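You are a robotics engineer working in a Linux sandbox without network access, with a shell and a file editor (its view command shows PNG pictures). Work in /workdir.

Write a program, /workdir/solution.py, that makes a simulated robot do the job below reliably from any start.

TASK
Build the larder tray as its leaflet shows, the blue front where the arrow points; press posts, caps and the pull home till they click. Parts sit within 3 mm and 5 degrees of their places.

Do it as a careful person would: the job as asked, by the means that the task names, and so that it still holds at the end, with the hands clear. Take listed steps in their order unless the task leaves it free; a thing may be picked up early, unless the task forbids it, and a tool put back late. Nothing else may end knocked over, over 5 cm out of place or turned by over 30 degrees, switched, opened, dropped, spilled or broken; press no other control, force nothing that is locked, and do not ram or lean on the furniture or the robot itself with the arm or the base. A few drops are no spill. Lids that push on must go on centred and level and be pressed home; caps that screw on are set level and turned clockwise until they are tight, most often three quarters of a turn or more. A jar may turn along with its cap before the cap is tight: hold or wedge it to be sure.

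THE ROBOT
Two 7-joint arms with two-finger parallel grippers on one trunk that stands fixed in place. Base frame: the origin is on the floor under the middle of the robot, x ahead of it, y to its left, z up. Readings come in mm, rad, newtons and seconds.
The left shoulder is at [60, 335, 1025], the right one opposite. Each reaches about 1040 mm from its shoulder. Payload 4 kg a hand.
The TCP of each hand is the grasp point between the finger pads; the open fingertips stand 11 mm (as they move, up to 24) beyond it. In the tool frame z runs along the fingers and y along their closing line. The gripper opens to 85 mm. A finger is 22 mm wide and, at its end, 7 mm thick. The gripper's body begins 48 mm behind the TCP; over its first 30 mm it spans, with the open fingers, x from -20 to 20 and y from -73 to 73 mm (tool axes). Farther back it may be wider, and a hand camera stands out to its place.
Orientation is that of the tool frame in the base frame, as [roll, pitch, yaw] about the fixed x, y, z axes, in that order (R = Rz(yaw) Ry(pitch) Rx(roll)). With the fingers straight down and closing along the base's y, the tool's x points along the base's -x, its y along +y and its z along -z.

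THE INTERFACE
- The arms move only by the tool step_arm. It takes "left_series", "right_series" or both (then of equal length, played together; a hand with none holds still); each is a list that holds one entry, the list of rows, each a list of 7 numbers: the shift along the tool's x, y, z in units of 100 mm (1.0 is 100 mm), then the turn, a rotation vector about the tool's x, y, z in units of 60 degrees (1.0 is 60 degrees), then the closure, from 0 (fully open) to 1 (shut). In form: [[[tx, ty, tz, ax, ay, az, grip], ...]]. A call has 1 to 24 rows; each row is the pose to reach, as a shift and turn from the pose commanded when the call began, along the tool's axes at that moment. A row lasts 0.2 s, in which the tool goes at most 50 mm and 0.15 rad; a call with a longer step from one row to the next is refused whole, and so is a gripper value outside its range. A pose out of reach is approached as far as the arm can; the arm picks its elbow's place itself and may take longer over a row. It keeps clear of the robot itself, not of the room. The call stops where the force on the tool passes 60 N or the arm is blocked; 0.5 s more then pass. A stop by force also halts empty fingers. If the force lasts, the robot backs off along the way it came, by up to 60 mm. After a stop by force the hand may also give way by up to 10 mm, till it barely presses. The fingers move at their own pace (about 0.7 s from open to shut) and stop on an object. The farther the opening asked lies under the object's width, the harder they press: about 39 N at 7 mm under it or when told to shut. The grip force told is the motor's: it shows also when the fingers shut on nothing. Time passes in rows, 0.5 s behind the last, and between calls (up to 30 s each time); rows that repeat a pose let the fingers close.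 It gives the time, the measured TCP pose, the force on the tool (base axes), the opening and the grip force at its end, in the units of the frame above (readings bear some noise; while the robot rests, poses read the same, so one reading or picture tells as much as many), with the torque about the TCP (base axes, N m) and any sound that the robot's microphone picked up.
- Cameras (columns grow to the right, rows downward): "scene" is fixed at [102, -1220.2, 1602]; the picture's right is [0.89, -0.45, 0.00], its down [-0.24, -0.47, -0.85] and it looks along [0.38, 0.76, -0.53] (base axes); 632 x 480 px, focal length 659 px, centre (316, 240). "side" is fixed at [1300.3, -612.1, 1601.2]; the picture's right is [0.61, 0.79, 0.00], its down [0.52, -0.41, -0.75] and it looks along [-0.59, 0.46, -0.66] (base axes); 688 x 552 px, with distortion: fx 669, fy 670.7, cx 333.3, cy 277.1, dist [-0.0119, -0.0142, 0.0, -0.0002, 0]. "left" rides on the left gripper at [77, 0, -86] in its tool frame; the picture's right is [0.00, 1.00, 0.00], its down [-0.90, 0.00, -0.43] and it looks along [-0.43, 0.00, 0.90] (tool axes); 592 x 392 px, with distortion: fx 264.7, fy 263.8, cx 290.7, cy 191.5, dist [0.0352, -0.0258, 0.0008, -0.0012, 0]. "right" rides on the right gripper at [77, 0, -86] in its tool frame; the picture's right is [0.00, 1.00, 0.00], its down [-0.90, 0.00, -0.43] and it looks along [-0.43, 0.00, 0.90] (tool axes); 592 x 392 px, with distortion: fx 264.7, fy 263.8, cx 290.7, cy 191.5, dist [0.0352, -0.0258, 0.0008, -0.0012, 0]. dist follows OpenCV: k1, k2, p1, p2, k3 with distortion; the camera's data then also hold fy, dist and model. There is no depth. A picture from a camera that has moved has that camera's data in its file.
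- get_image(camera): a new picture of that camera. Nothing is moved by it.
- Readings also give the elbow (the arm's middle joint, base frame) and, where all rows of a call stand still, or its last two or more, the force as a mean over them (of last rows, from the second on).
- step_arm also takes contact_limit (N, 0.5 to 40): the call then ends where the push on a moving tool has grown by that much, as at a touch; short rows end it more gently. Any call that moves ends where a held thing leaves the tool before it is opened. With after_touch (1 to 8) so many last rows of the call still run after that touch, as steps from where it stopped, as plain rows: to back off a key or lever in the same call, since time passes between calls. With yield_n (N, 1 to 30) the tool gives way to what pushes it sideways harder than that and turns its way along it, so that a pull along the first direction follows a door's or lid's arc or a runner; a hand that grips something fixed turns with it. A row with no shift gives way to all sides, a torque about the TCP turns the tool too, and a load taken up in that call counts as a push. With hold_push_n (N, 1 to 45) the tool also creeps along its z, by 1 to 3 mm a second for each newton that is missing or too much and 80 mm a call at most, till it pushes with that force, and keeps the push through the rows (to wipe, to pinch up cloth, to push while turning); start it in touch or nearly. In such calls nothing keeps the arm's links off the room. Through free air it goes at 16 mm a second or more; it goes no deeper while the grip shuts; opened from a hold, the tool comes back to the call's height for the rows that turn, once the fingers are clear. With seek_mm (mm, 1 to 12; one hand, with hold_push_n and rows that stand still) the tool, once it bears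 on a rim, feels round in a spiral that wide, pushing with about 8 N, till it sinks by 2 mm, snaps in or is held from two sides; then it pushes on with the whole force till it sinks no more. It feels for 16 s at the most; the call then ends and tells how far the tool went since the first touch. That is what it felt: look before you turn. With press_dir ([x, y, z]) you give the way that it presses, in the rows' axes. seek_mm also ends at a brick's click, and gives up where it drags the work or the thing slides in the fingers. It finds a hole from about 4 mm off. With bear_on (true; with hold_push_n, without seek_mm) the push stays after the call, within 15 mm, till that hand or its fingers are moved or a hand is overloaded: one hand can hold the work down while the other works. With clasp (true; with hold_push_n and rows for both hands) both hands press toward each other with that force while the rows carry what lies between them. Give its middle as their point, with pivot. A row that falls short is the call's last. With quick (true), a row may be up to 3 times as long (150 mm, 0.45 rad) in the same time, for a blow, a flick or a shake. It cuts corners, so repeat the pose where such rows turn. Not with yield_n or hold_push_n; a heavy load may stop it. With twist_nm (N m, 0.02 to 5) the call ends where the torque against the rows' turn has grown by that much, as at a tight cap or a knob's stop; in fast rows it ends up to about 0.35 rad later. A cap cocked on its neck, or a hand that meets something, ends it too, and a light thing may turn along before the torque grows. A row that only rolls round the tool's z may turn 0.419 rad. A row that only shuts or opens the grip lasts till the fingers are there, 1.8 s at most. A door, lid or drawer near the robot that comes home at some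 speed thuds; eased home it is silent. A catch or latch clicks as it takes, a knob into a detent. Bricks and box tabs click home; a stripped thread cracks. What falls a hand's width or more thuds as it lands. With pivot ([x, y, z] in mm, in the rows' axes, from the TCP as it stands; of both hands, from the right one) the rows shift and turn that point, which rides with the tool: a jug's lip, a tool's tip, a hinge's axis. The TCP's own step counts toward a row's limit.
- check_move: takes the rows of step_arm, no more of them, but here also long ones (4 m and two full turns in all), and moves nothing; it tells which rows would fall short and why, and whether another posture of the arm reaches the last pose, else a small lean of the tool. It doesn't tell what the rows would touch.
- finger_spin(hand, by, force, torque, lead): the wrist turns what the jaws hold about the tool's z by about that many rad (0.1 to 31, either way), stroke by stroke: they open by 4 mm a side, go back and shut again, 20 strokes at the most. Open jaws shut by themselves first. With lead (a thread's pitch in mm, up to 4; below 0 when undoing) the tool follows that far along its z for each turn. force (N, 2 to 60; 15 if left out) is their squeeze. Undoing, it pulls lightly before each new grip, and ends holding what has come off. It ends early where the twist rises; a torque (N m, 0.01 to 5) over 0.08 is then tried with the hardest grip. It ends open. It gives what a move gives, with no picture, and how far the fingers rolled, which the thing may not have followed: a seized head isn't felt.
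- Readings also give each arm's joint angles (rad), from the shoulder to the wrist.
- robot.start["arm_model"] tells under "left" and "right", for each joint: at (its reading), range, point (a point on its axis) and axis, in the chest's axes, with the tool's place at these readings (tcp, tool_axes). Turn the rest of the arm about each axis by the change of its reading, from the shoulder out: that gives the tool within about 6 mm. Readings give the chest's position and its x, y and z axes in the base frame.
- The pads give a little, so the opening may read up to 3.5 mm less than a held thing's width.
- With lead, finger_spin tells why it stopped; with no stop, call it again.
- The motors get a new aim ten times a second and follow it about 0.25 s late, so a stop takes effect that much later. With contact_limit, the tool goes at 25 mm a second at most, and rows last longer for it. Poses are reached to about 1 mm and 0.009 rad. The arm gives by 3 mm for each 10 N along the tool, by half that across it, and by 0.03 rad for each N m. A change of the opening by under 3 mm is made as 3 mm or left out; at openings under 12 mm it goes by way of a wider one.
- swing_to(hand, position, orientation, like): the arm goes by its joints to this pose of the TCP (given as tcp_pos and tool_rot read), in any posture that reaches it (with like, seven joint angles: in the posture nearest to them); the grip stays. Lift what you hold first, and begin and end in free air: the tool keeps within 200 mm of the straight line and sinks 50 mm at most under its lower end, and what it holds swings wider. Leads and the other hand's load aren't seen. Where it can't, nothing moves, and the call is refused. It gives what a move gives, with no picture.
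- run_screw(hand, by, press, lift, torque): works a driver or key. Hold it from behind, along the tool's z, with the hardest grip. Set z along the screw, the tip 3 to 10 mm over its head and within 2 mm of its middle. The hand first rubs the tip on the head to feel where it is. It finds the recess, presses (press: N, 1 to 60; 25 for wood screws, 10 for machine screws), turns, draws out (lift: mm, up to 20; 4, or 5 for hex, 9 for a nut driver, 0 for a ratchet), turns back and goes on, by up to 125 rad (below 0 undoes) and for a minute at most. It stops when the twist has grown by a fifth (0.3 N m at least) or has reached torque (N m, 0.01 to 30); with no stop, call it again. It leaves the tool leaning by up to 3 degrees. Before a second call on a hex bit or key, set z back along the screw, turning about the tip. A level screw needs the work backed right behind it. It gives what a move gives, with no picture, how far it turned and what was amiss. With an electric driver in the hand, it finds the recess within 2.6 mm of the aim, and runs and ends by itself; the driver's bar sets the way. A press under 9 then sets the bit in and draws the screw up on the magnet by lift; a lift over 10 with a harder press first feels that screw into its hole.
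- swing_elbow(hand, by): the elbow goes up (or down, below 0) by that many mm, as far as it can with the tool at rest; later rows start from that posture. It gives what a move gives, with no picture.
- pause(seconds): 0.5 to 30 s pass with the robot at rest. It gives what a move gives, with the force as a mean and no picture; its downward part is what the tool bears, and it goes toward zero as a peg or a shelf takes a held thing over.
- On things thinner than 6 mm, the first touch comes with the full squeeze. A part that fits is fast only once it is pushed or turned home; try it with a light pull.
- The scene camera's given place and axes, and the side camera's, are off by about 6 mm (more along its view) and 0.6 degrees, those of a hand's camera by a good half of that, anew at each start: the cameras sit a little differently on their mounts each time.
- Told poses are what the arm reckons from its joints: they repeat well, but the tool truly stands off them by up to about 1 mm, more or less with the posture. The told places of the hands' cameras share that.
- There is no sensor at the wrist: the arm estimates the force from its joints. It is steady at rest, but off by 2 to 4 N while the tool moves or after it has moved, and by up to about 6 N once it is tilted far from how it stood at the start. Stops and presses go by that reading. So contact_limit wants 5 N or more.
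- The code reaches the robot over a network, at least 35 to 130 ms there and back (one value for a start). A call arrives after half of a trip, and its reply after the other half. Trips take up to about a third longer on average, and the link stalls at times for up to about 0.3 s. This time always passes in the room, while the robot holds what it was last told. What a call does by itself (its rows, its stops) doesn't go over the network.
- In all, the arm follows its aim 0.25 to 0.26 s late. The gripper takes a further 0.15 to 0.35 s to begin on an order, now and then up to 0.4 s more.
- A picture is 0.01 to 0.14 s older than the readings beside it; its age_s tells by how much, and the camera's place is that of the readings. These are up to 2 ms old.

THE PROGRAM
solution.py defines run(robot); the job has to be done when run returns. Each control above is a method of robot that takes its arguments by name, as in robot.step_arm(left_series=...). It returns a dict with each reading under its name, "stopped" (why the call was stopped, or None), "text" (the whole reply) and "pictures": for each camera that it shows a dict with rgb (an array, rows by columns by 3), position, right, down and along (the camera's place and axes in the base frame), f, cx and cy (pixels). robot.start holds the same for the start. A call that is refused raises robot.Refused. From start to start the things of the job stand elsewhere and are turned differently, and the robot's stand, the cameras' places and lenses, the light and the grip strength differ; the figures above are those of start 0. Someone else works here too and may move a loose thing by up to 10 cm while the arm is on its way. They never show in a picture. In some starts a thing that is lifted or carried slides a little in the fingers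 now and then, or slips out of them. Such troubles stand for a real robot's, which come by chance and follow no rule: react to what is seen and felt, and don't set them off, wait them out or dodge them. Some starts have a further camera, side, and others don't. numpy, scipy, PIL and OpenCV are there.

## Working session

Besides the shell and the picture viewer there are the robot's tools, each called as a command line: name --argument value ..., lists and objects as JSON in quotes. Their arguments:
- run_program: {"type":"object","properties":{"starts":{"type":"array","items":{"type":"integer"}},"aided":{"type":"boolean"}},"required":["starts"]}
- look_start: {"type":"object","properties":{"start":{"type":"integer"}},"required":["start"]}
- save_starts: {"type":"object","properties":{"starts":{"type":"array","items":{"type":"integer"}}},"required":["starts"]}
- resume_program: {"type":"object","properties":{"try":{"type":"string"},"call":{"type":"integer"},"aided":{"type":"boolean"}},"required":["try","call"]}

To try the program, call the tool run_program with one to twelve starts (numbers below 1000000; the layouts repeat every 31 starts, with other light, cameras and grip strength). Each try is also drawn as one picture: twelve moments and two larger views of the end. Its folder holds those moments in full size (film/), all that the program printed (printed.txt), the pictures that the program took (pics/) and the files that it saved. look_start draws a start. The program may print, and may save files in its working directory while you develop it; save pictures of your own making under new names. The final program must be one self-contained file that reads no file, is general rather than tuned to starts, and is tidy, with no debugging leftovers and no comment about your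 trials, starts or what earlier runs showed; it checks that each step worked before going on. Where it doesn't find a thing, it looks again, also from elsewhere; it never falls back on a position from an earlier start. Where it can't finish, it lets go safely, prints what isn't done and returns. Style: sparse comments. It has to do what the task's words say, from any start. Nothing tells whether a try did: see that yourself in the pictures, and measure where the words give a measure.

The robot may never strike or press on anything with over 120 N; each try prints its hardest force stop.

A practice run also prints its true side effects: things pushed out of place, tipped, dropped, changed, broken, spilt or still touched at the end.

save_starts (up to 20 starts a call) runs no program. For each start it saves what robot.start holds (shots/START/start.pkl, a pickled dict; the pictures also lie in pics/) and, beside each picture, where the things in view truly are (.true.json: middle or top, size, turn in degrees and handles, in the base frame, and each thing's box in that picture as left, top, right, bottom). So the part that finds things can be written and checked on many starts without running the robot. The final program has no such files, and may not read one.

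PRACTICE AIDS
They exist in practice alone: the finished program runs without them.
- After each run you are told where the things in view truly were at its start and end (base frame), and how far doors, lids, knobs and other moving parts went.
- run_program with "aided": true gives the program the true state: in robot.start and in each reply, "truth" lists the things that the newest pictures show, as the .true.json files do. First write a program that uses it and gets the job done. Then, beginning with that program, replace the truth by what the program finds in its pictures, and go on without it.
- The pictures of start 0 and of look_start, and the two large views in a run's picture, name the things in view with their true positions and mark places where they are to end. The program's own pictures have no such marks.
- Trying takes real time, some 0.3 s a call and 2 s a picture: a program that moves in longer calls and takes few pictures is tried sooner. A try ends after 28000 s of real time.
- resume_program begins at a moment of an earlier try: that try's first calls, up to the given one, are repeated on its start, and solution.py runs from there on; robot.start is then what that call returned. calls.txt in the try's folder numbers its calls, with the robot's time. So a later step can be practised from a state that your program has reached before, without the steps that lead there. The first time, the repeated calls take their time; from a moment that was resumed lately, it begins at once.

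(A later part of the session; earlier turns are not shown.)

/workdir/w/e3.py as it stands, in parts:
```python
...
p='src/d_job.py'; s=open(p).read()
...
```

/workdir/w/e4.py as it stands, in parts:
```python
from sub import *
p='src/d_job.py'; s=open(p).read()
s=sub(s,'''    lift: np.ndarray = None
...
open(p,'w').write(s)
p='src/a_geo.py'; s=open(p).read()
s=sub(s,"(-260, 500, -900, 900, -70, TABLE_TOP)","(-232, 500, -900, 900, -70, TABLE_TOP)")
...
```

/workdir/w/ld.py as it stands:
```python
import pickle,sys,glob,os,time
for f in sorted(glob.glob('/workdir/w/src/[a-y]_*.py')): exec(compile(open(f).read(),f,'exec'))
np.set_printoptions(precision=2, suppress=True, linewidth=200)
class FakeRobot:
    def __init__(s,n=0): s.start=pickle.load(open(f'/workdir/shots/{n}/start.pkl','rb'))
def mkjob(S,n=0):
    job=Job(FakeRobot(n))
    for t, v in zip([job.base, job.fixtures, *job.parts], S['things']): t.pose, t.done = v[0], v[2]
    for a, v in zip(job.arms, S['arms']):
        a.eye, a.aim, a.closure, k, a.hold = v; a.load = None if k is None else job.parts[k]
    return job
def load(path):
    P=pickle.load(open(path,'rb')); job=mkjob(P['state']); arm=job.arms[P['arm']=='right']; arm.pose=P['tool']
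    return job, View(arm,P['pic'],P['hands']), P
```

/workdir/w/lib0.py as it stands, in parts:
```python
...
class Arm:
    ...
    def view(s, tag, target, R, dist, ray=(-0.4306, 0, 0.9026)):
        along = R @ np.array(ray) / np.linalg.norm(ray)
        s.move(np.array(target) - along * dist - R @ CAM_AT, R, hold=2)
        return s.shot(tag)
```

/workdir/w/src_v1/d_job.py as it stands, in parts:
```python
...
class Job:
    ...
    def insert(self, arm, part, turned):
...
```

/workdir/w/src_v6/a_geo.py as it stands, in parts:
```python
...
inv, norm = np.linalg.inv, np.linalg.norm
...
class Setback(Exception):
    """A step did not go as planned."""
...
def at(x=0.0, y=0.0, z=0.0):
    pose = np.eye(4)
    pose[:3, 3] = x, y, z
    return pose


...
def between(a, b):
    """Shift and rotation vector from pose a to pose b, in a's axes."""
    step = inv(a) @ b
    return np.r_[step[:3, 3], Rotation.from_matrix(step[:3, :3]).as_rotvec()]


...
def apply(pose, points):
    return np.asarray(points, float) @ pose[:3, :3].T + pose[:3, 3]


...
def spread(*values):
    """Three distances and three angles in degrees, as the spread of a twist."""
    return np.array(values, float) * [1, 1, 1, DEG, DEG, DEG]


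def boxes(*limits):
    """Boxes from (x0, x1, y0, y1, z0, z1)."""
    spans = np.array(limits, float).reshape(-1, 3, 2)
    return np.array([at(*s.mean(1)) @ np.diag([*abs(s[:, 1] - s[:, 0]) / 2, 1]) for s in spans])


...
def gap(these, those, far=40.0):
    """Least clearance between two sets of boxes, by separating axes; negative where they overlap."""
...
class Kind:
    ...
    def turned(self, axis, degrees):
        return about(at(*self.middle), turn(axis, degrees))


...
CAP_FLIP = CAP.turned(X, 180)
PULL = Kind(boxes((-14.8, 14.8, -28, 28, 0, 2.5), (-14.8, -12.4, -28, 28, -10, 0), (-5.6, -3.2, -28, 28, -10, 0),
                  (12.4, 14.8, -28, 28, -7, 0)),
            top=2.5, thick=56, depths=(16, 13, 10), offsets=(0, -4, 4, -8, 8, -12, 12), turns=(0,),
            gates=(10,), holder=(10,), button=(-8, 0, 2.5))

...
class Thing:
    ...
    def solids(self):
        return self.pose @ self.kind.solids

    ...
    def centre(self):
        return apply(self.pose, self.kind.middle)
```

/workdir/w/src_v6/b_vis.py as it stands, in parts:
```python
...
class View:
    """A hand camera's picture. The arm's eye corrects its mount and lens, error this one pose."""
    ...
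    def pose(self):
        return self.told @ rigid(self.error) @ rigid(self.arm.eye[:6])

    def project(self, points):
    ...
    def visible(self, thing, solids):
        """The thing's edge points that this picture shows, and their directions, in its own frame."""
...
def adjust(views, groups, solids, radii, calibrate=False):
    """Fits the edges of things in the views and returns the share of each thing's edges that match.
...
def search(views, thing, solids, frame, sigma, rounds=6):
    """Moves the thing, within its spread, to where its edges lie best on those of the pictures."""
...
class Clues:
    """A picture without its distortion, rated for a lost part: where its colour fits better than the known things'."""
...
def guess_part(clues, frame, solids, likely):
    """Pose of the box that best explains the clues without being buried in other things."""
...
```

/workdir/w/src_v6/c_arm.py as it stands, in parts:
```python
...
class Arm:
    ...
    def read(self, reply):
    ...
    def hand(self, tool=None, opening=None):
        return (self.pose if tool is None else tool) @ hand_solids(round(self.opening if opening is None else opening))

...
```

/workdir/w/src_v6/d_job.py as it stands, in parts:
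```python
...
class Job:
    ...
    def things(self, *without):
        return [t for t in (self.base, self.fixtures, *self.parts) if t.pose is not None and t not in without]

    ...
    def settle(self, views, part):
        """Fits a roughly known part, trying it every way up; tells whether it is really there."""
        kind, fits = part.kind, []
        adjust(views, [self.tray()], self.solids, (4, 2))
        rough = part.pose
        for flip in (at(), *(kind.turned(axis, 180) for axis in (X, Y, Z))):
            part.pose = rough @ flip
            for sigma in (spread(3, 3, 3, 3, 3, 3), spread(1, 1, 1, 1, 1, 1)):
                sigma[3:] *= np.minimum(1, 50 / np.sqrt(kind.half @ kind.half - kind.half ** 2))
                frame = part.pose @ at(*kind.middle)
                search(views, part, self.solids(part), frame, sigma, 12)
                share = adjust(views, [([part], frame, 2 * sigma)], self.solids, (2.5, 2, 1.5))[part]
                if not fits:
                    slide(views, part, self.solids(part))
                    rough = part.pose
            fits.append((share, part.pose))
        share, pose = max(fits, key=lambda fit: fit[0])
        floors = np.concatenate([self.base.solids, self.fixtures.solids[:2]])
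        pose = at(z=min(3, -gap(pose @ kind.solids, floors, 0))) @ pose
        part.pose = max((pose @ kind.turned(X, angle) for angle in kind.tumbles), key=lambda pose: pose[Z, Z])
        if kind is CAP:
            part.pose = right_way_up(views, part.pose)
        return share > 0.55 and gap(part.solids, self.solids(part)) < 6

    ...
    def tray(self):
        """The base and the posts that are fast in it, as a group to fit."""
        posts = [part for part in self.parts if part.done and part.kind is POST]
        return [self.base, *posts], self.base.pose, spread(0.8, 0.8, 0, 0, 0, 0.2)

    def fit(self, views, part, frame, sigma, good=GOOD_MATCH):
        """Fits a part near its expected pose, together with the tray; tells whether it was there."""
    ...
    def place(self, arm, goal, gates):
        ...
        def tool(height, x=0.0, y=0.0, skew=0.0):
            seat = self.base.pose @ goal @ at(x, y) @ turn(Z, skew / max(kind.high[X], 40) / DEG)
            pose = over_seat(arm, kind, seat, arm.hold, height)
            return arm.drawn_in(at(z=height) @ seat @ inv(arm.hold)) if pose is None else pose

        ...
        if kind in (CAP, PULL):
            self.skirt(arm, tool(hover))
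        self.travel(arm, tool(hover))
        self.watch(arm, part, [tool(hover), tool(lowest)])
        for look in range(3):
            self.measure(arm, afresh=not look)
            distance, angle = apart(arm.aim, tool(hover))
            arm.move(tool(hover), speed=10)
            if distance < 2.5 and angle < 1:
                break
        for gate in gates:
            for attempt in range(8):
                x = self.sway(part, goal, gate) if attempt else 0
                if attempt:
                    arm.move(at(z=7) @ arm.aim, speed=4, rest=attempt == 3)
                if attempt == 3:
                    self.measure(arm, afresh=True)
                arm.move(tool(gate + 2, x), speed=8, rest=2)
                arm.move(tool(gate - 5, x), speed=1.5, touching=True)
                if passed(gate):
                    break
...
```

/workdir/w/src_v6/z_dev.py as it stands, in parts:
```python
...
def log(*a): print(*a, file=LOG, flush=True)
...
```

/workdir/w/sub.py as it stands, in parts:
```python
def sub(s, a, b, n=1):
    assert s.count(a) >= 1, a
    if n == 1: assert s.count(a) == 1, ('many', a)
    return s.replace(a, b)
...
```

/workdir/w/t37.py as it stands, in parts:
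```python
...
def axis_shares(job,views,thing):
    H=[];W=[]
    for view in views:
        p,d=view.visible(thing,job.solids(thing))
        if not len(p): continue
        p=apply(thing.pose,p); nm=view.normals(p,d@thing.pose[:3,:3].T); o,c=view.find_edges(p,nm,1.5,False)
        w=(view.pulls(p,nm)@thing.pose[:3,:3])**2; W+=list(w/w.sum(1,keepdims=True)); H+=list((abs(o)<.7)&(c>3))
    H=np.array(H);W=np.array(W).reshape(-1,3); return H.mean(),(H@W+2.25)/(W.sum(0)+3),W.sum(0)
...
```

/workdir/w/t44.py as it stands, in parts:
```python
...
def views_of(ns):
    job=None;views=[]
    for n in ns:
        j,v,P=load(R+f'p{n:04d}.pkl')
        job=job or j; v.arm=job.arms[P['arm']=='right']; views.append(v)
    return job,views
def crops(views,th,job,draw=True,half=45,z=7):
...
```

View /workdir/w/o.jpg

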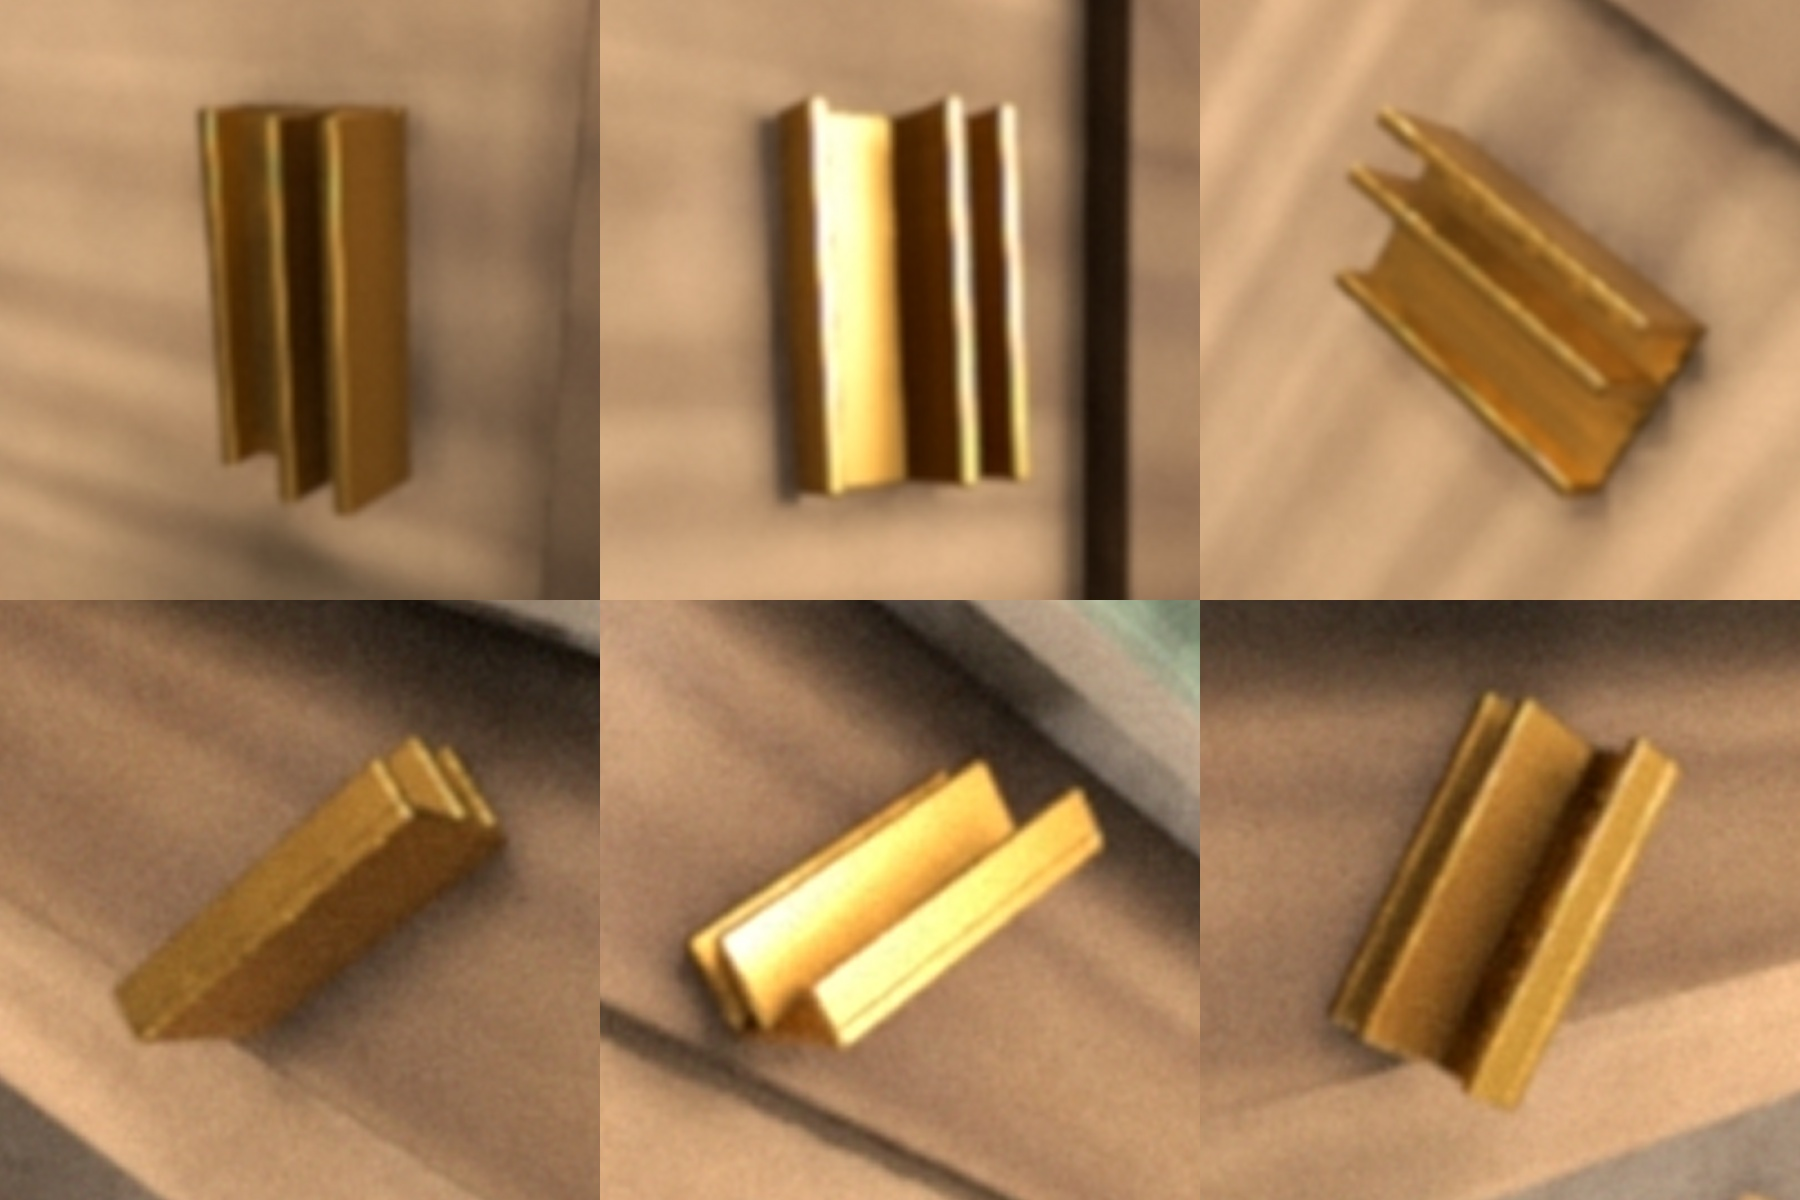

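```bash
cd /workdir/w; cat > t45.py <<'E'
exec(open('/workdir/w/t44.py').read().split("if __name__")[0])
from scipy.optimize import least_squares
job,views=views_of([1290,1293,1296,1299,1302,1305]); part=job.parts[-1]
part.pose=pickle.load(open(R+'f1305.pkl','rb'))[1]
def uncrop(v,u):
    c=v.project(part.centre[None])[0]; d=norm(v.pose[:3,3]-part.centre); s=300/(45*265/d); return (np.array(u)-300)/s+c
pts={'lip far':[(205,108),(218,97),(140,275)],'lip near':[(228,462),(235,493),(370,490)],
'mid far':[(272,115),(353,97),(153,168)],'mid near':[(288,500),(370,485),(407,385)],
'out far':[(333,115),(408,103),(185,110)],'out near':[(342,513),(422,478),(448,322)],
'plate out near':[(410,485),None,(503,330)],'plate lip near':[None,(200,492),(403,487)]}
B=inv(job.base.pose)
for k,us in pts.items():
    f=lambda p:np.concatenate([v.project(p[None])[0]-uncrop(v,u) for v,u in zip(views[-3:],us) if u])
    r=least_squares(f,part.centre); print(k,apply(B,r.x),abs(r.fun).max().round(2))
E
OMP_NUM_THREADS=1 python3 t45.py
```

```text
lip far [-12.6  503.55 -19.3 ] 0.39
lip near [-68.   500.43 -19.32] 0.35
mid far [-11.43 485.53 -11.53] 0.53
mid near [-66.92 482.32 -11.31] 0.5
out far [-10.86 475.53 -11.55] 0.42
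out near [-66.29 472.45 -11.27] 0.7
plate out near [-66.91 471.48 -26.34] 0.99
plate lip near [-68.06 500.6  -28.96] 0.31
```

```bash
cd /workdir/runs/033_start1; awk '$1>=1253 && $1<=1287' moves.txt | cut -c1-150; sed -n 163,176p log.txt | cut -c1-200
```

```text
1253 2148.8 step_arm r 3 p [569.9, -32.3, 1027.7] f [0.8, 0.7, -0.8] w 19.2 0.0 q [-0.18  0.46 -0.93  1.78  0.81  0.47  1.41] e [ 237 -370 1405] 
1255 2153.5 step_arm l 20 p [580.2, 126.1, 892.3] f [-1.6, -0.5, 0.5] w 56.3 36.1 q [ 0.07  0.73 -0.38  1.38  0.1   1.02  1.17] e [ 337  317 1341] 
1257 2155.7 step_arm l 7 p [716.0, 89.4, 893.9] f [-1.6, 0.1, 1.0] w 56.3 36.7 q [ 0.19  1.09 -0.33  0.59  0.13  1.43  1.22] e [ 426  265 1222] 
1258 2158.4 step_arm r 1 p [569.9, -32.6, 1027.8] f [1.0, 1.8, -0.6] w 85.0 0.0 q [-0.18  0.46 -0.94  1.78  0.81  0.47  1.41] e [ 237 -370 1405] 
1260 2162.8 step_arm r 18 p [610.7, 50.7, 901.2] f [1.4, -0.2, 1.0] w 85.0 0.0 q [ 0.81  0.87 -0.06  2.   -0.67 -1.06  0.21] e [ 284 -101 1298] 
1263 2165.5 step_arm l 4 p [715.0, 80.2, 884.4] f [-2.0, 0.8, 0.5] w 56.3 36.9 q [-0.04  1.05 -0.53  0.9  -0.05  1.1   1.4 ] e [ 423  351 1237] 
1266 2167.6 step_arm l 2 p [714.4, 80.1, 882.3] f [-1.0, 3.0, 0.9] w 56.3 36.5 q [-0.11  1.06 -0.58  0.96 -0.09  1.03  1.46] e [ 423  375 1234] 
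1269 2169.7 step_arm l 2 p [714.4, 80.8, 882.0] f [-3.9, 5.4, 3.2] w 56.3 36.8 q [-0.14  1.08 -0.62  0.98 -0.12  1.01  1.51] e [ 424  390 1227] 
1270 2171.1 step_arm l 4 p [714.7, 80.6, 881.6] f [-8.4, 7.9, 19.9] w 56.3 37.0 q [-0.14  1.09 -0.62  0.96 -0.12  1.02  1.51] e [ 426  390 1223] 
1271 2174.7 step_arm l 15 p [715.3, 80.1, 880.9] f [-14.8, 12.3, 44.6] w 56.3 37.0 q [-0.14  1.1  -0.63  0.95 -0.13  1.04  1.51] e [ 429  390 1219] 
1276 2178.0 step_arm l 2 p [715.7, 79.9, 881.0] f [-13.1, 11.0, 36.4] w 56.3 37.1 q [-0.14  1.1  -0.62  0.95 -0.13  1.03  1.51] e [ 428  389 1220] 
1277 2179.2 step_arm l 3 p [716.5, 82.3, 879.7] f [-11.9, 13.1, 36.2] w 56.3 36.6 q [-0.18  1.12 -0.67  0.97 -0.15  1.01  1.56] e [ 430  406 1211] 
1278 2182.0 step_arm l 15 p [717.2, 84.5, 877.4] f [-3.5, 5.7, 3.2] w 56.3 36.3 q [-0.19  1.13 -0.68  0.96 -0.15  1.03  1.57] e [ 431  410 1207] stops
1279 2184.0 step_arm l 5 p [716.4, 82.0, 908.0] f [-2.1, 1.0, -0.5] w 56.3 36.3 q [-0.19  1.09 -0.68  0.95 -0.16  1.06  1.54] e [ 424  407 1222] stops
1281 2188.5 step_arm r 17 p [479.3, -489.8, 1045.4] f [0.1, 0.9, -0.3] w 85.0 0.0 q [-0.84  0.1  -0.36  1.86 -0.23  0.8   0.61] e [  83 -365 1444] sto
1283 2193.3 step_arm l 11 p [676.1, 429.8, 885.0] f [-1.8, -0.4, -0.1] w 56.3 37.0 q [-0.67  1.2  -0.68  0.75 -0.09  1.5   1.92] e [ 362  579 1181] st
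1284 2199.2 step_arm l 17 p [676.4, 429.3, 763.6] f [-2.3, 0.7, 1.8] w 56.3 36.7 q [-0.67  1.36 -0.65  0.78 -0.06  1.35  2.03] e [ 378  591 1114] stop
1285 2200.4 step_arm l 1 p [676.4, 429.3, 763.5] f [-2.0, 0.9, 1.1] w 66.1 0.0 q [-0.67  1.36 -0.65  0.78 -0.06  1.35  2.03] e [ 378  591 1114] stops 
1286 2202.0 step_arm l 5 p [673.5, 429.4, 813.8] f [-1.8, 0.8, -1.2] w 66.1 0.0 q [-0.68  1.28 -0.66  0.81 -0.07  1.39  1.99] e [ 368  589 1147] stops
  fit[1246] t=2137 pull q=0.49/0.39 moved[-0.59 -1.58  1.11 -2.85 -4.31 -1.06]  
  handed[1253] to left w 56 cost 5 goal True
  fit[1262] t=2163 pull q=0.69/0.85 moved[  8.95  -0.68   8.15   2.62 -19.42   0.22] seat[  8.74  -1.34  32.5    2.5  -19.28   0.03] 
  fit[1265] t=2166 pull q=0.70/0.77 moved[ 0.49 -0.78  3.29  1.32 -5.09 -0.01] seat[ 0.36 -0.65 26.71  1.27 -4.85  0.17] 
  fit[1268] t=2168 pull q=0.66/0.65 moved[-0.3   0.55  1.42 -0.02 -3.22  0.12] seat[ 0.24  0.55 26.09  0.26 -3.29  0.15] 
  fit[1275] t=2176 pull q=0.51/0.88 moved[ 0.2   0.07  1.36  0.12 -3.89  0.11] seat[ 1.21  0.26 26.07  0.92 -2.96 -0.41] 
  setback at call 1278
the left arm was stopped (stopped in row 12 (left hand): the force on the tool passed its limit at 60 N (the readings are from after the stop); the commanded pose is now the measured one) move < place
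== setback call 1278 t=2182.0 real=1414 robot=1090
== hand-over call 1279 t=2184.0 real=1418 robot=1095
  setback at call 1281
pull cannot change hands meet < hand_over < hand_over < bring < put_back < recover < recover
== setback call 1281 t=2188.5 real=1425 robot=1100
  guess[1296] [-40. 488. -23.] [1088.  196. 1428.]
```

View /workdir/runs/033_start1/v1275_pull.jpg

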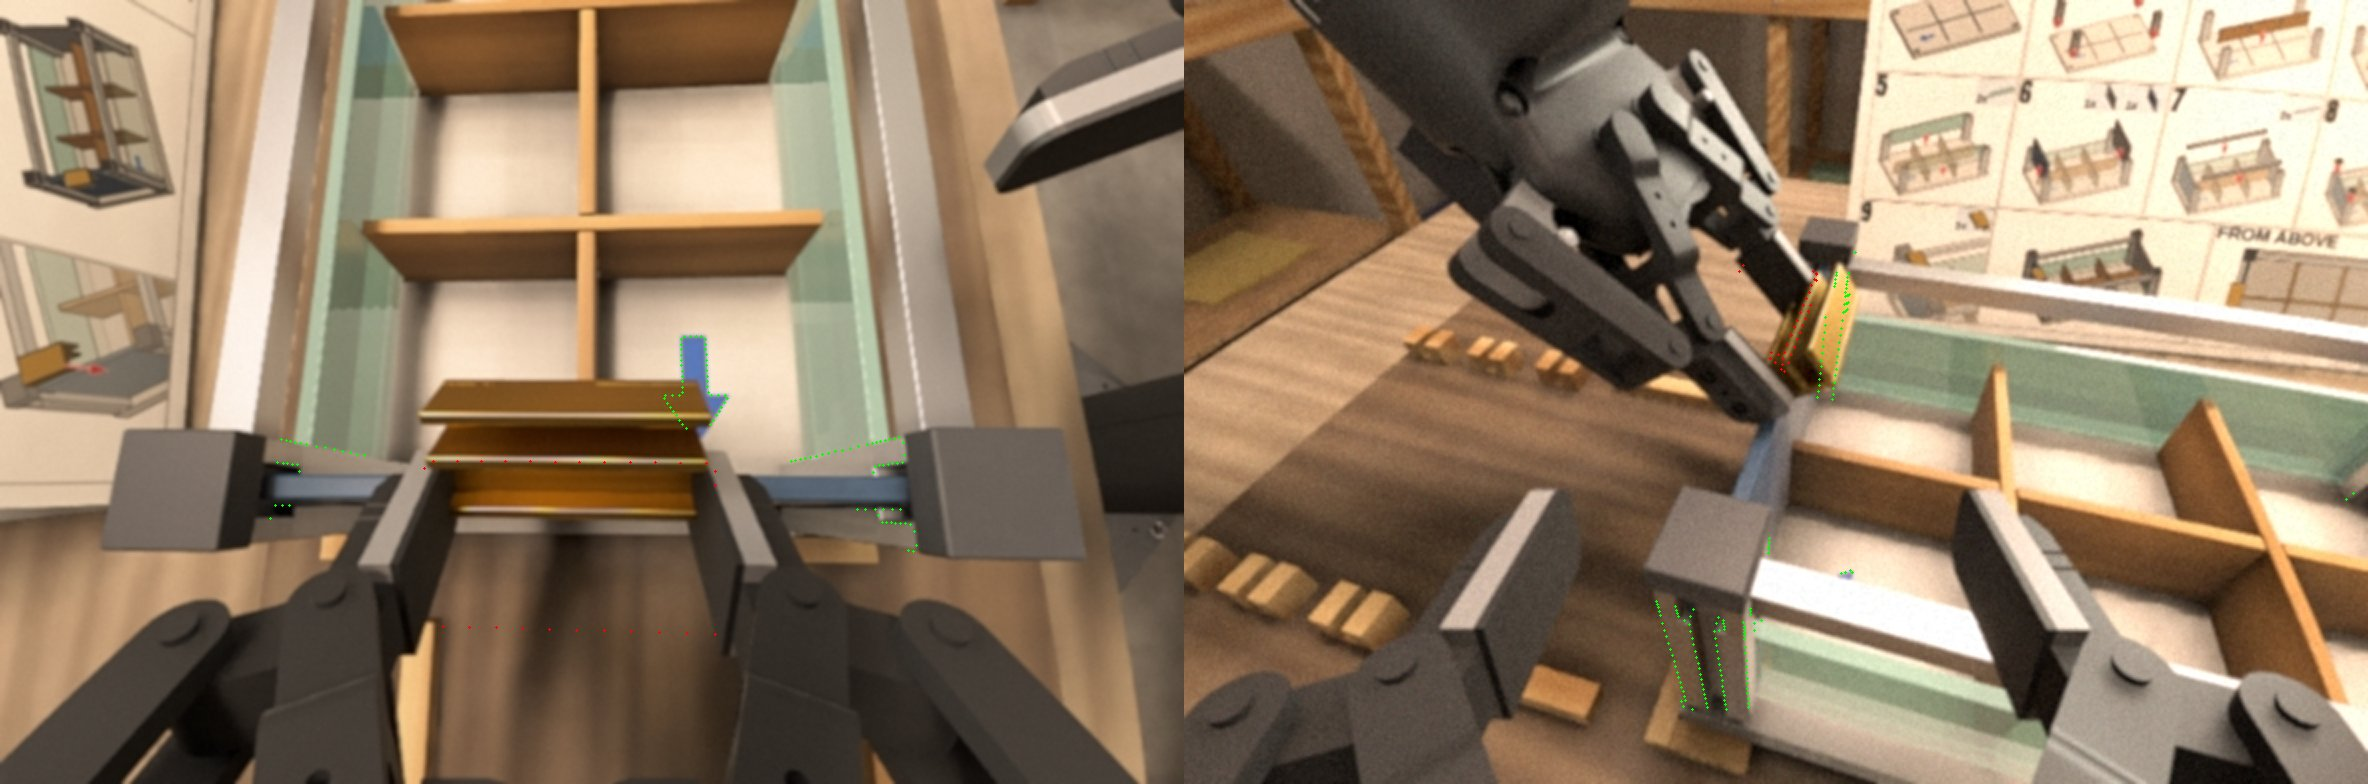

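```bash
cd /workdir/w; cat > t46.py <<'E'
exec(open('/workdir/w/t44.py').read().split("if __name__")[0])
def model(L,lip,t=2.4,mid=-4.4,top=2.5):
    return Kind(boxes((-14.8, 14.8, -28, 28, 0, top), (-14.8, -14.8+t, -28, 28, -L, 0), (mid-t/2, mid+t/2, -28, 28, -L, 0),(14.8-t, 14.8, -28, 28, -lip, 0)),top=2.5,thick=56)
for ns,f in (([1290,1293,1296,1299,1302,1305],'f1305'),([1214,1217,1220,1223,1226,1229],'f1229')):
    job,views=views_of(ns); part=job.parts[-1]; old=part.kind
    part.kind=kind=model(14,6.5)
    clues=[];part.pose=None
    frame=job.base.pose
    for g in (views[:3],views[3:]):
        clues+=[Clues(v,part,frame,job.things(part)) for v in g]
        part.pose=guess_part(clues,frame,job.solids(part),[frame@part.home]+([part.pose] if part.pose is not None else []))
    adjust(views, [job.tray()], job.solids, (4, 2))
    rough=part.pose; ims=[]
    for flip in (at(), *(kind.turned(axis, 180) for axis in (X, Y, Z))):
        part.pose = rough @ flip
        for sigma in (spread(3, 3, 3, 3, 3, 3), spread(1, 1, 1, 1, 1, 1)):
            fr = part.pose @ at(*kind.middle)
            search(views, part, job.solids(part), fr, sigma, 12)
            share = adjust(views, [([part], fr, 2 * sigma)], job.solids, (2.5, 2, 1.5))[part]
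        n=sum(len(v.visible(part,job.solids(part))[0]) for v in views)
        print(f,round(share,2),n,round(share*n),round((share-.4)*n),apply(inv(frame),part.centre).round(1),part.pose[Z,:3],round(gap(part.solids,job.solids(part)),1))
        ims.append(np.hstack(crops(views[-3:],part,job)))
    cv2.imwrite(f+'.jpg',cv2.resize(np.vstack(ims),None,fx=.6,fy=.6,interpolation=cv2.INTER_AREA)[...,::-1])
cv2.imwrite('o.jpg',np.hstack([cv2.imread('f1305.jpg'),cv2.imread('f1229.jpg')]))
E
OMP_NUM_THREADS=1 python3 t46.py
```

```text
f1305 0.67 456 304 122 [-39.7 487.2 -24.6] [ 0.18 -0.01  0.98] -7.7
f1305 0.57 376 215 65 [-39.9 487.6 -30.8] [-0.02 -0.02 -1.  ] -11.8
f1305 0.73 758 553 250 [-39.5 488.2 -20. ] [-0.01 -0.01 -1.  ] -0.8
f1305 0.7 440 309 133 [-39.8 487.4 -24.8] [-0.17  0.02  0.99] -4.8
f1229 0.59 566 332 106 [-152.   -18.5   -1.6] [-1.   -0.02  0.03] -0.9
f1229 0.51 641 330 74 [-152.   -19.2   -0. ] [-1.    0.01  0.02] 0.9
f1229 0.63 633 398 144 [-154.4  -23.    -0. ] [ 0.97 -0.    0.23] -0.4
f1229 0.74 687 510 235 [-152.1  -19.1    0.1] [ 1.    0.01 -0.02] 0.8
```

View /workdir/w/o.jpg

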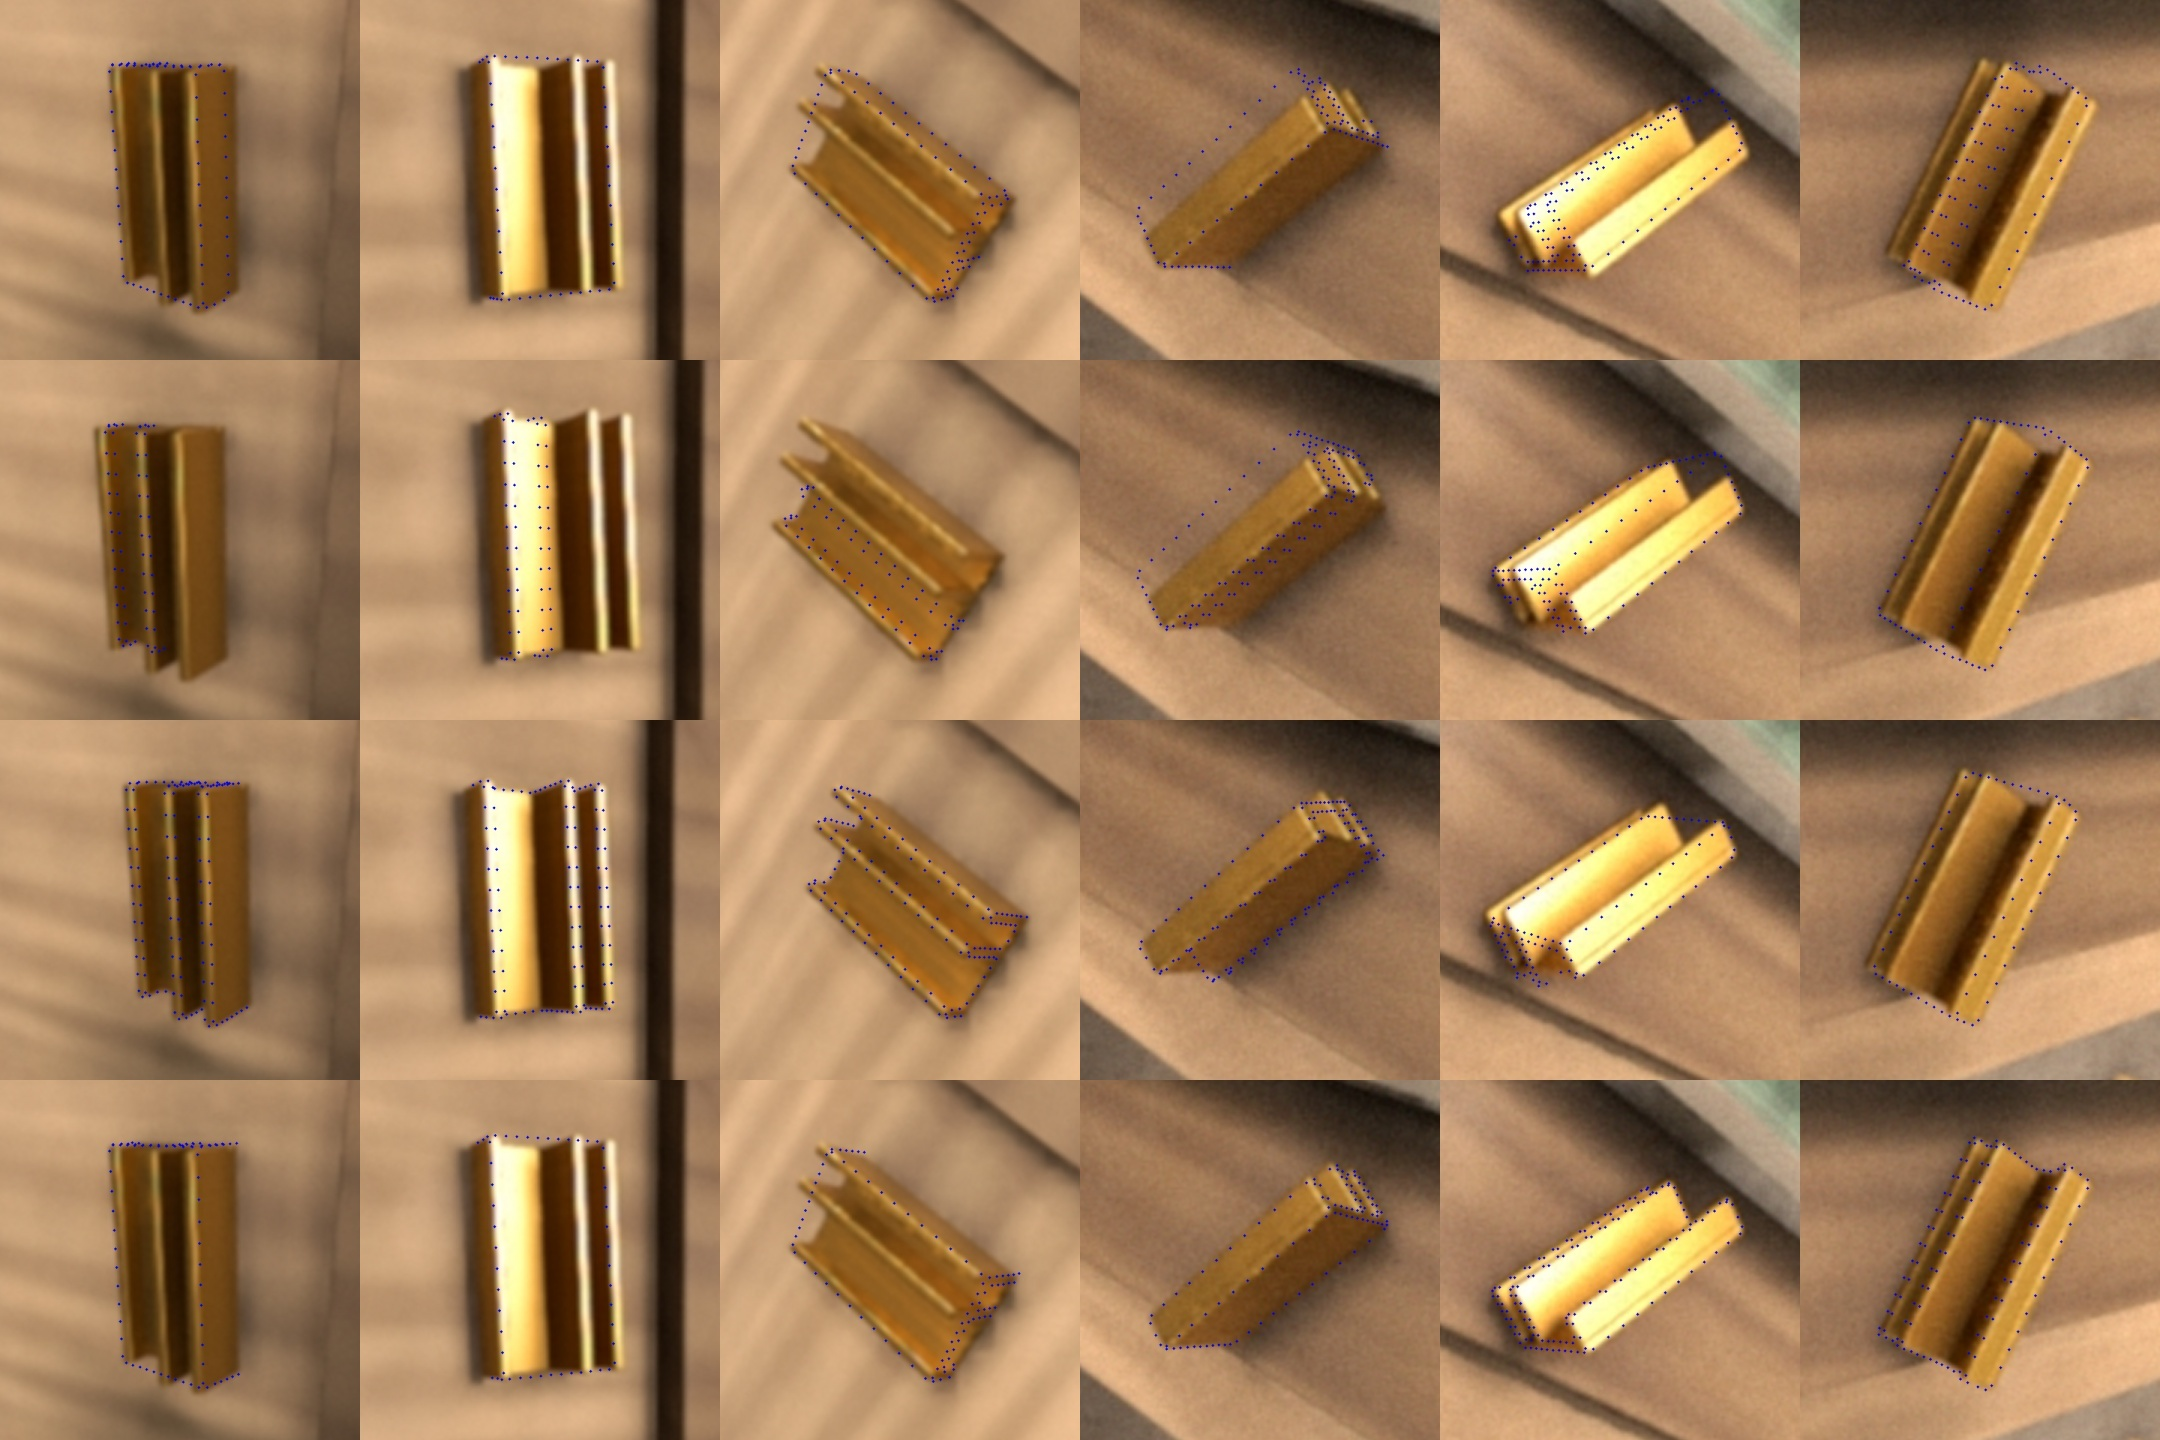

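```bash
cd /workdir/w; cat > e5.py <<'E'
from sub import *
s=open('src/a_geo.py').read()
s=sub(s,"(-14.8, -12.4, -28, 28, -10, 0), (-5.6, -3.2, -28, 28, -10, 0),\n                  (12.4, 14.8, -28, 28, -7, 0)),","(-14.8, -12.4, -28, 28, -14, 0), (-5.6, -3.2, -28, 28, -14, 0),\n                  (12.4, 14.8, -28, 28, -6.5, 0)),")
s=sub(s,"gates=(10,), holder=(10,), button=(-8, 0, 2.5))","gates=(14,), holder=(14,), button=(-8, 0, 2.5))")
open('src/a_geo.py','w').write(s)
s=open('src/d_job.py').read()
s=sub(s,"""            fits.append((share, part.pose))
        share, pose = max(fits, key=lambda fit: fit[0])
""","""            shown = sum(len(view.visible(part, self.solids(part))[0]) for view in views)
            fits.append(((share - 0.5) * shown, share, part.pose))
        _, share, pose = max(fits, key=lambda fit: fit[0])
""")
s=sub(s,"""            if distance < 2.5 and angle < 1:
                break
        for gate in gates:""","""            if distance < 2.5 and angle < 1:
                break
        if gap(arm.hand(tool(lowest)), self.solids(part)) < -3:
            raise Setback(f'{part.name} sits too badly in the fingers')
        for gate in gates:""")
open('src/d_job.py','w').write(s)
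E
python3 e5.py; cat t37.py; grep -l "fit.*pull" ../runs/*/log.txt
```

```text
exec(open('/workdir/w/ld.py').read())
def cases(run):
    for l in open(f'/workdir/runs/{run}/log.txt'):
        m=re.match(r'\s+fit\[(\d+)\] t=\d+ (.*?) q=',l)
        if not m: continue
        n,name=int(m[1]),m[2]; f=f'/workdir/runs/{run}/p{n:04d}.pkl'
        if not os.path.exists(f): continue
        job,v,P=load(f); views=[v]; part=next(p for p in job.parts if p.name==name)
        g=f'/workdir/runs/{run}/p{n-1:04d}.pkl'
        if os.path.exists(g):
            Q=pickle.load(open(g,'rb')); a=job.arms[Q['arm']=='right']
            if a is not v.arm: a.pose=Q['tool']; views.insert(0,View(a,Q['pic'],Q['hands']))
        holder=[a for a in job.arms if a.load is part]
        if holder: kind='hold'; args=(holder[0].pose@at(z=12),spread(2.5,.6,2.5,.5,2,.4))
        elif len(views)==2: kind='check'; args=(part.pose,spread(1,1,2,1.5,1,.5))
        elif job.at_home(part): kind='home'; args=(part.pose,spread(2.5,1.5,.3,0,0,.7))
        else: kind='stray'; args=(at(*part.centre),spread(1.2,1.2,.3,.3,.3,1))
        yield n,kind,job,views,part,args,P['truth']
def axis_shares(job,views,thing):
    H=[];W=[]
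    for view in views:
        p,d=view.visible(thing,job.solids(thing))
        if not len(p): continue
        p=apply(thing.pose,p); nm=view.normals(p,d@thing.pose[:3,:3].T); o,c=view.find_edges(p,nm,1.5,False)
        w=(view.pulls(p,nm)@thing.pose[:3,:3])**2; W+=list(w/w.sum(1,keepdims=True)); H+=list((abs(o)<.7)&(c>3))
    H=np.array(H);W=np.array(W).reshape(-1,3); return H.mean(),(H@W+2.25)/(W.sum(0)+3),W.sum(0)
if __name__=='__main__':
  for run in sys.argv[1:]:
    for n,kind,job,views,part,args,truth in cases(run):
        ok=job.fit(views,part,*args); q,s,w=axis_shares(job,views,part)
        print(run,n,kind,part.name,ok,f'{q:.2f}',s,w.round(),flush=True)
../runs/022_start5/log.txt
../runs/024_start123/log.txt
../runs/026_start102/log.txt
../runs/027_start1003/log.txt
../runs/027_start1013/log.txt
../runs/033_start1/log.txt
```

```bash
cd /workdir/w; cat > t47.py <<'E'
exec(open('/workdir/w/t37.py').read().split("if __name__")[0])
U=spread(1,1,1,1,1,1)
for run in sys.argv[1:]:
    old={int(m[1]):m[2]+m[3] for m in (re.match(r'\s+fit\[(\d+)\] t=\d+ pull (q=\S+).*?((?:seat.*)?)$',l) for l in open(f'/workdir/runs/{run}/log.txt')) if m}
    for l in [0]:
      for n in old:
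        f=f'/workdir/runs/{run}/p{n:04d}.pkl'
        job,v,P=load(f); views=[v]; part=job.parts[-1]
        g=f'/workdir/runs/{run}/p{n-1:04d}.pkl'
        if os.path.exists(g):
            Q=pickle.load(open(g,'rb')); a=job.arms[Q['arm']=='right']
            if a is not v.arm: a.pose=Q['tool']; views.insert(0,View(a,Q['pic'],Q['hands']))
        holder=[a for a in job.arms if a.load is part]
        if holder: kind='hold'; args=(holder[0].pose@at(z=12),spread(2.5,.6,2.5,.5,2,.4))
        elif len(views)==2: kind='check'; args=(part.pose,spread(1,1,2,1.5,1,.5))
        else: kind='home'; args=(part.pose,spread(2.5,1.5,.3,0,0,.7))
        b=part.pose; ok=job.fit(views,part,*args); q,s,w=axis_shares(job,views,part)
        print(run,n,kind,ok,f'{q:.2f}',between(b if kind=='home' else job.base.pose@part.seat,part.pose)/U,'|',old[n],flush=True)
E
OMP_NUM_THREADS=1 python3 t47.py 027_start1003 027_start1013 024_start123 026_start102 2>&1 | cut -c1-200
```

```text
027_start1003 717 home True 0.96 [ 1.33 -1.01 -2.02 -0.   -0.   -0.09] | q=0.83/0.71
027_start1003 729 hold True 0.97 [ 0.6  -1.35 24.8  -0.18  4.47  0.14] | q=0.83/0.47seat[ 0.59 -1.15 25.07 -0.21  4.92  0.14] 
027_start1003 732 hold True 0.97 [-0.35 -1.05 24.   -0.19 -0.09 -0.29] | q=0.85/0.45seat[-0.42 -1.37 24.73 -0.15  1.95 -0.31] 
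027_start1003 735 hold True 0.96 [-0.19 -0.1  23.8   0.04 -1.9  -0.18] | q=0.86/0.47seat[-0.26 -0.49 24.65  0.01  0.44 -0.21] 
027_start1003 740 hold True 0.97 [ 0.38  0.4   4.38  0.04 -2.01 -0.23] | q=0.88/0.40seat[ 0.18  0.19  4.7  -0.03 -0.83 -0.22] 
027_start1003 745 check True 0.83 [ 0.19 -0.46  0.99 -0.31  1.46  0.25] | q=0.83/0.44seat[ 0.02 -0.39  1.16 -0.18  2.15  0.25] 
027_start1013 747 home True 0.94 [ 0.16 -0.42 -0.05  0.    0.   -0.15] | q=0.87/0.90
027_start1013 759 hold True 0.74 [ 0.45 -2.36 25.15  0.04  3.45  0.34] | q=0.57/0.41seat[ 0.23 -2.53 24.63  1.44  3.99 -0.38] 
027_start1013 762 hold True 0.78 [-0.22 -0.07 23.95  0.2  -1.15 -0.16] | q=0.57/0.60seat[-0.24 -0.06 23.84  0.1  -0.99 -0.16] 
027_start1013 765 hold True 0.81 [ 0.39 -0.57 23.77  0.02 -0.73 -0.28] | q=0.66/0.55seat[ 0.3  -0.67 23.47  0.03 -0.48 -0.26] 
027_start1013 770 hold True 0.76 [-0.26  0.12  5.58 -0.09 -0.18 -0.18] | q=0.73/0.60seat[-0.01  0.27  6.09 -0.65 -1.11  0.04] 
027_start1013 775 check True 0.78 [-0.09 -0.27  1.38 -0.8   0.96  0.05] | q=0.73/0.55seat[-0.05 -0.27  1.43 -0.62  0.83  0.06] 
024_start123 735 home True 0.97 [ 0.4  -0.37 -0.13 -0.    0.    0.23] | q=0.89/0.86
024_start123 747 hold True 0.82 [ 0.16  0.26 23.57 -0.14  4.23 -0.3 ] | q=0.81/0.45seat[ 0.16  0.26 23.58 -0.13  4.21 -0.3 ] 
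024_start123 750 hold True 0.91 [ 0.31 -0.36 24.43  0.24  1.25 -0.26] | q=0.85/0.56seat[ 0.31 -0.29 24.55  0.26  0.99 -0.24] 
024_start123 755 hold True 0.89 [ 0.08 -0.31  4.33  0.21 -0.07  0.25] | q=0.83/0.61seat[ 0.08 -0.34  4.4   0.34 -0.34  0.24] 
024_start123 760 check True 0.89 [-0.25 -0.25  1.24 -2.21  2.35  0.08] | q=0.94/0.69seat[-0.24 -0.25  1.27 -2.    2.37  0.04] 
026_start102 860 home True 1.00 [ 0.33 -1.37 -1.74  0.    0.    0.11] | q=0.86/0.71
026_start102 874 home True 0.54 [ 0.01  3.56 -0.07 -0.   -0.   -0.21] | q=0.94/0.87
026_start102 878 home True 1.00 [ 0.29  0.3  -0.09 -0.    0.    0.35] | q=0.86/0.79
026_start102 890 hold True 0.84 [ 0.49 -1.77 23.67 -1.08 -4.47 -0.79] | q=0.84/0.58seat[ 0.27 -0.31 24.45 -0.44 -1.39 -0.48] 
026_start102 893 hold True 0.93 [-0.96  1.94 24.14 -0.09 -0.06 -0.37] | q=0.84/0.54seat[-1.06  1.94 24.15 -0.06  0.11 -0.29] 
026_start102 898 hold True 0.82 [-0.38  2.78 16.38 -0.13  3.76  0.31] | q=0.86/0.47seat[-0.36  2.9  16.42 -0.13  3.93  0.33] 
026_start102 903 hold True 0.94 [-0.21 -1.27  5.33  0.15 -1.35 -0.22] | q=0.89/0.65seat[-0.24 -1.2   5.37  0.22 -1.24 -0.19] 
026_start102 908 check True 0.73 [ 0.19 -0.21  1.96  1.34  2.4  -0.07] | q=0.76/0.70seat[ 0.23 -0.18  2.03  1.35  2.6  -0.08] 
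```

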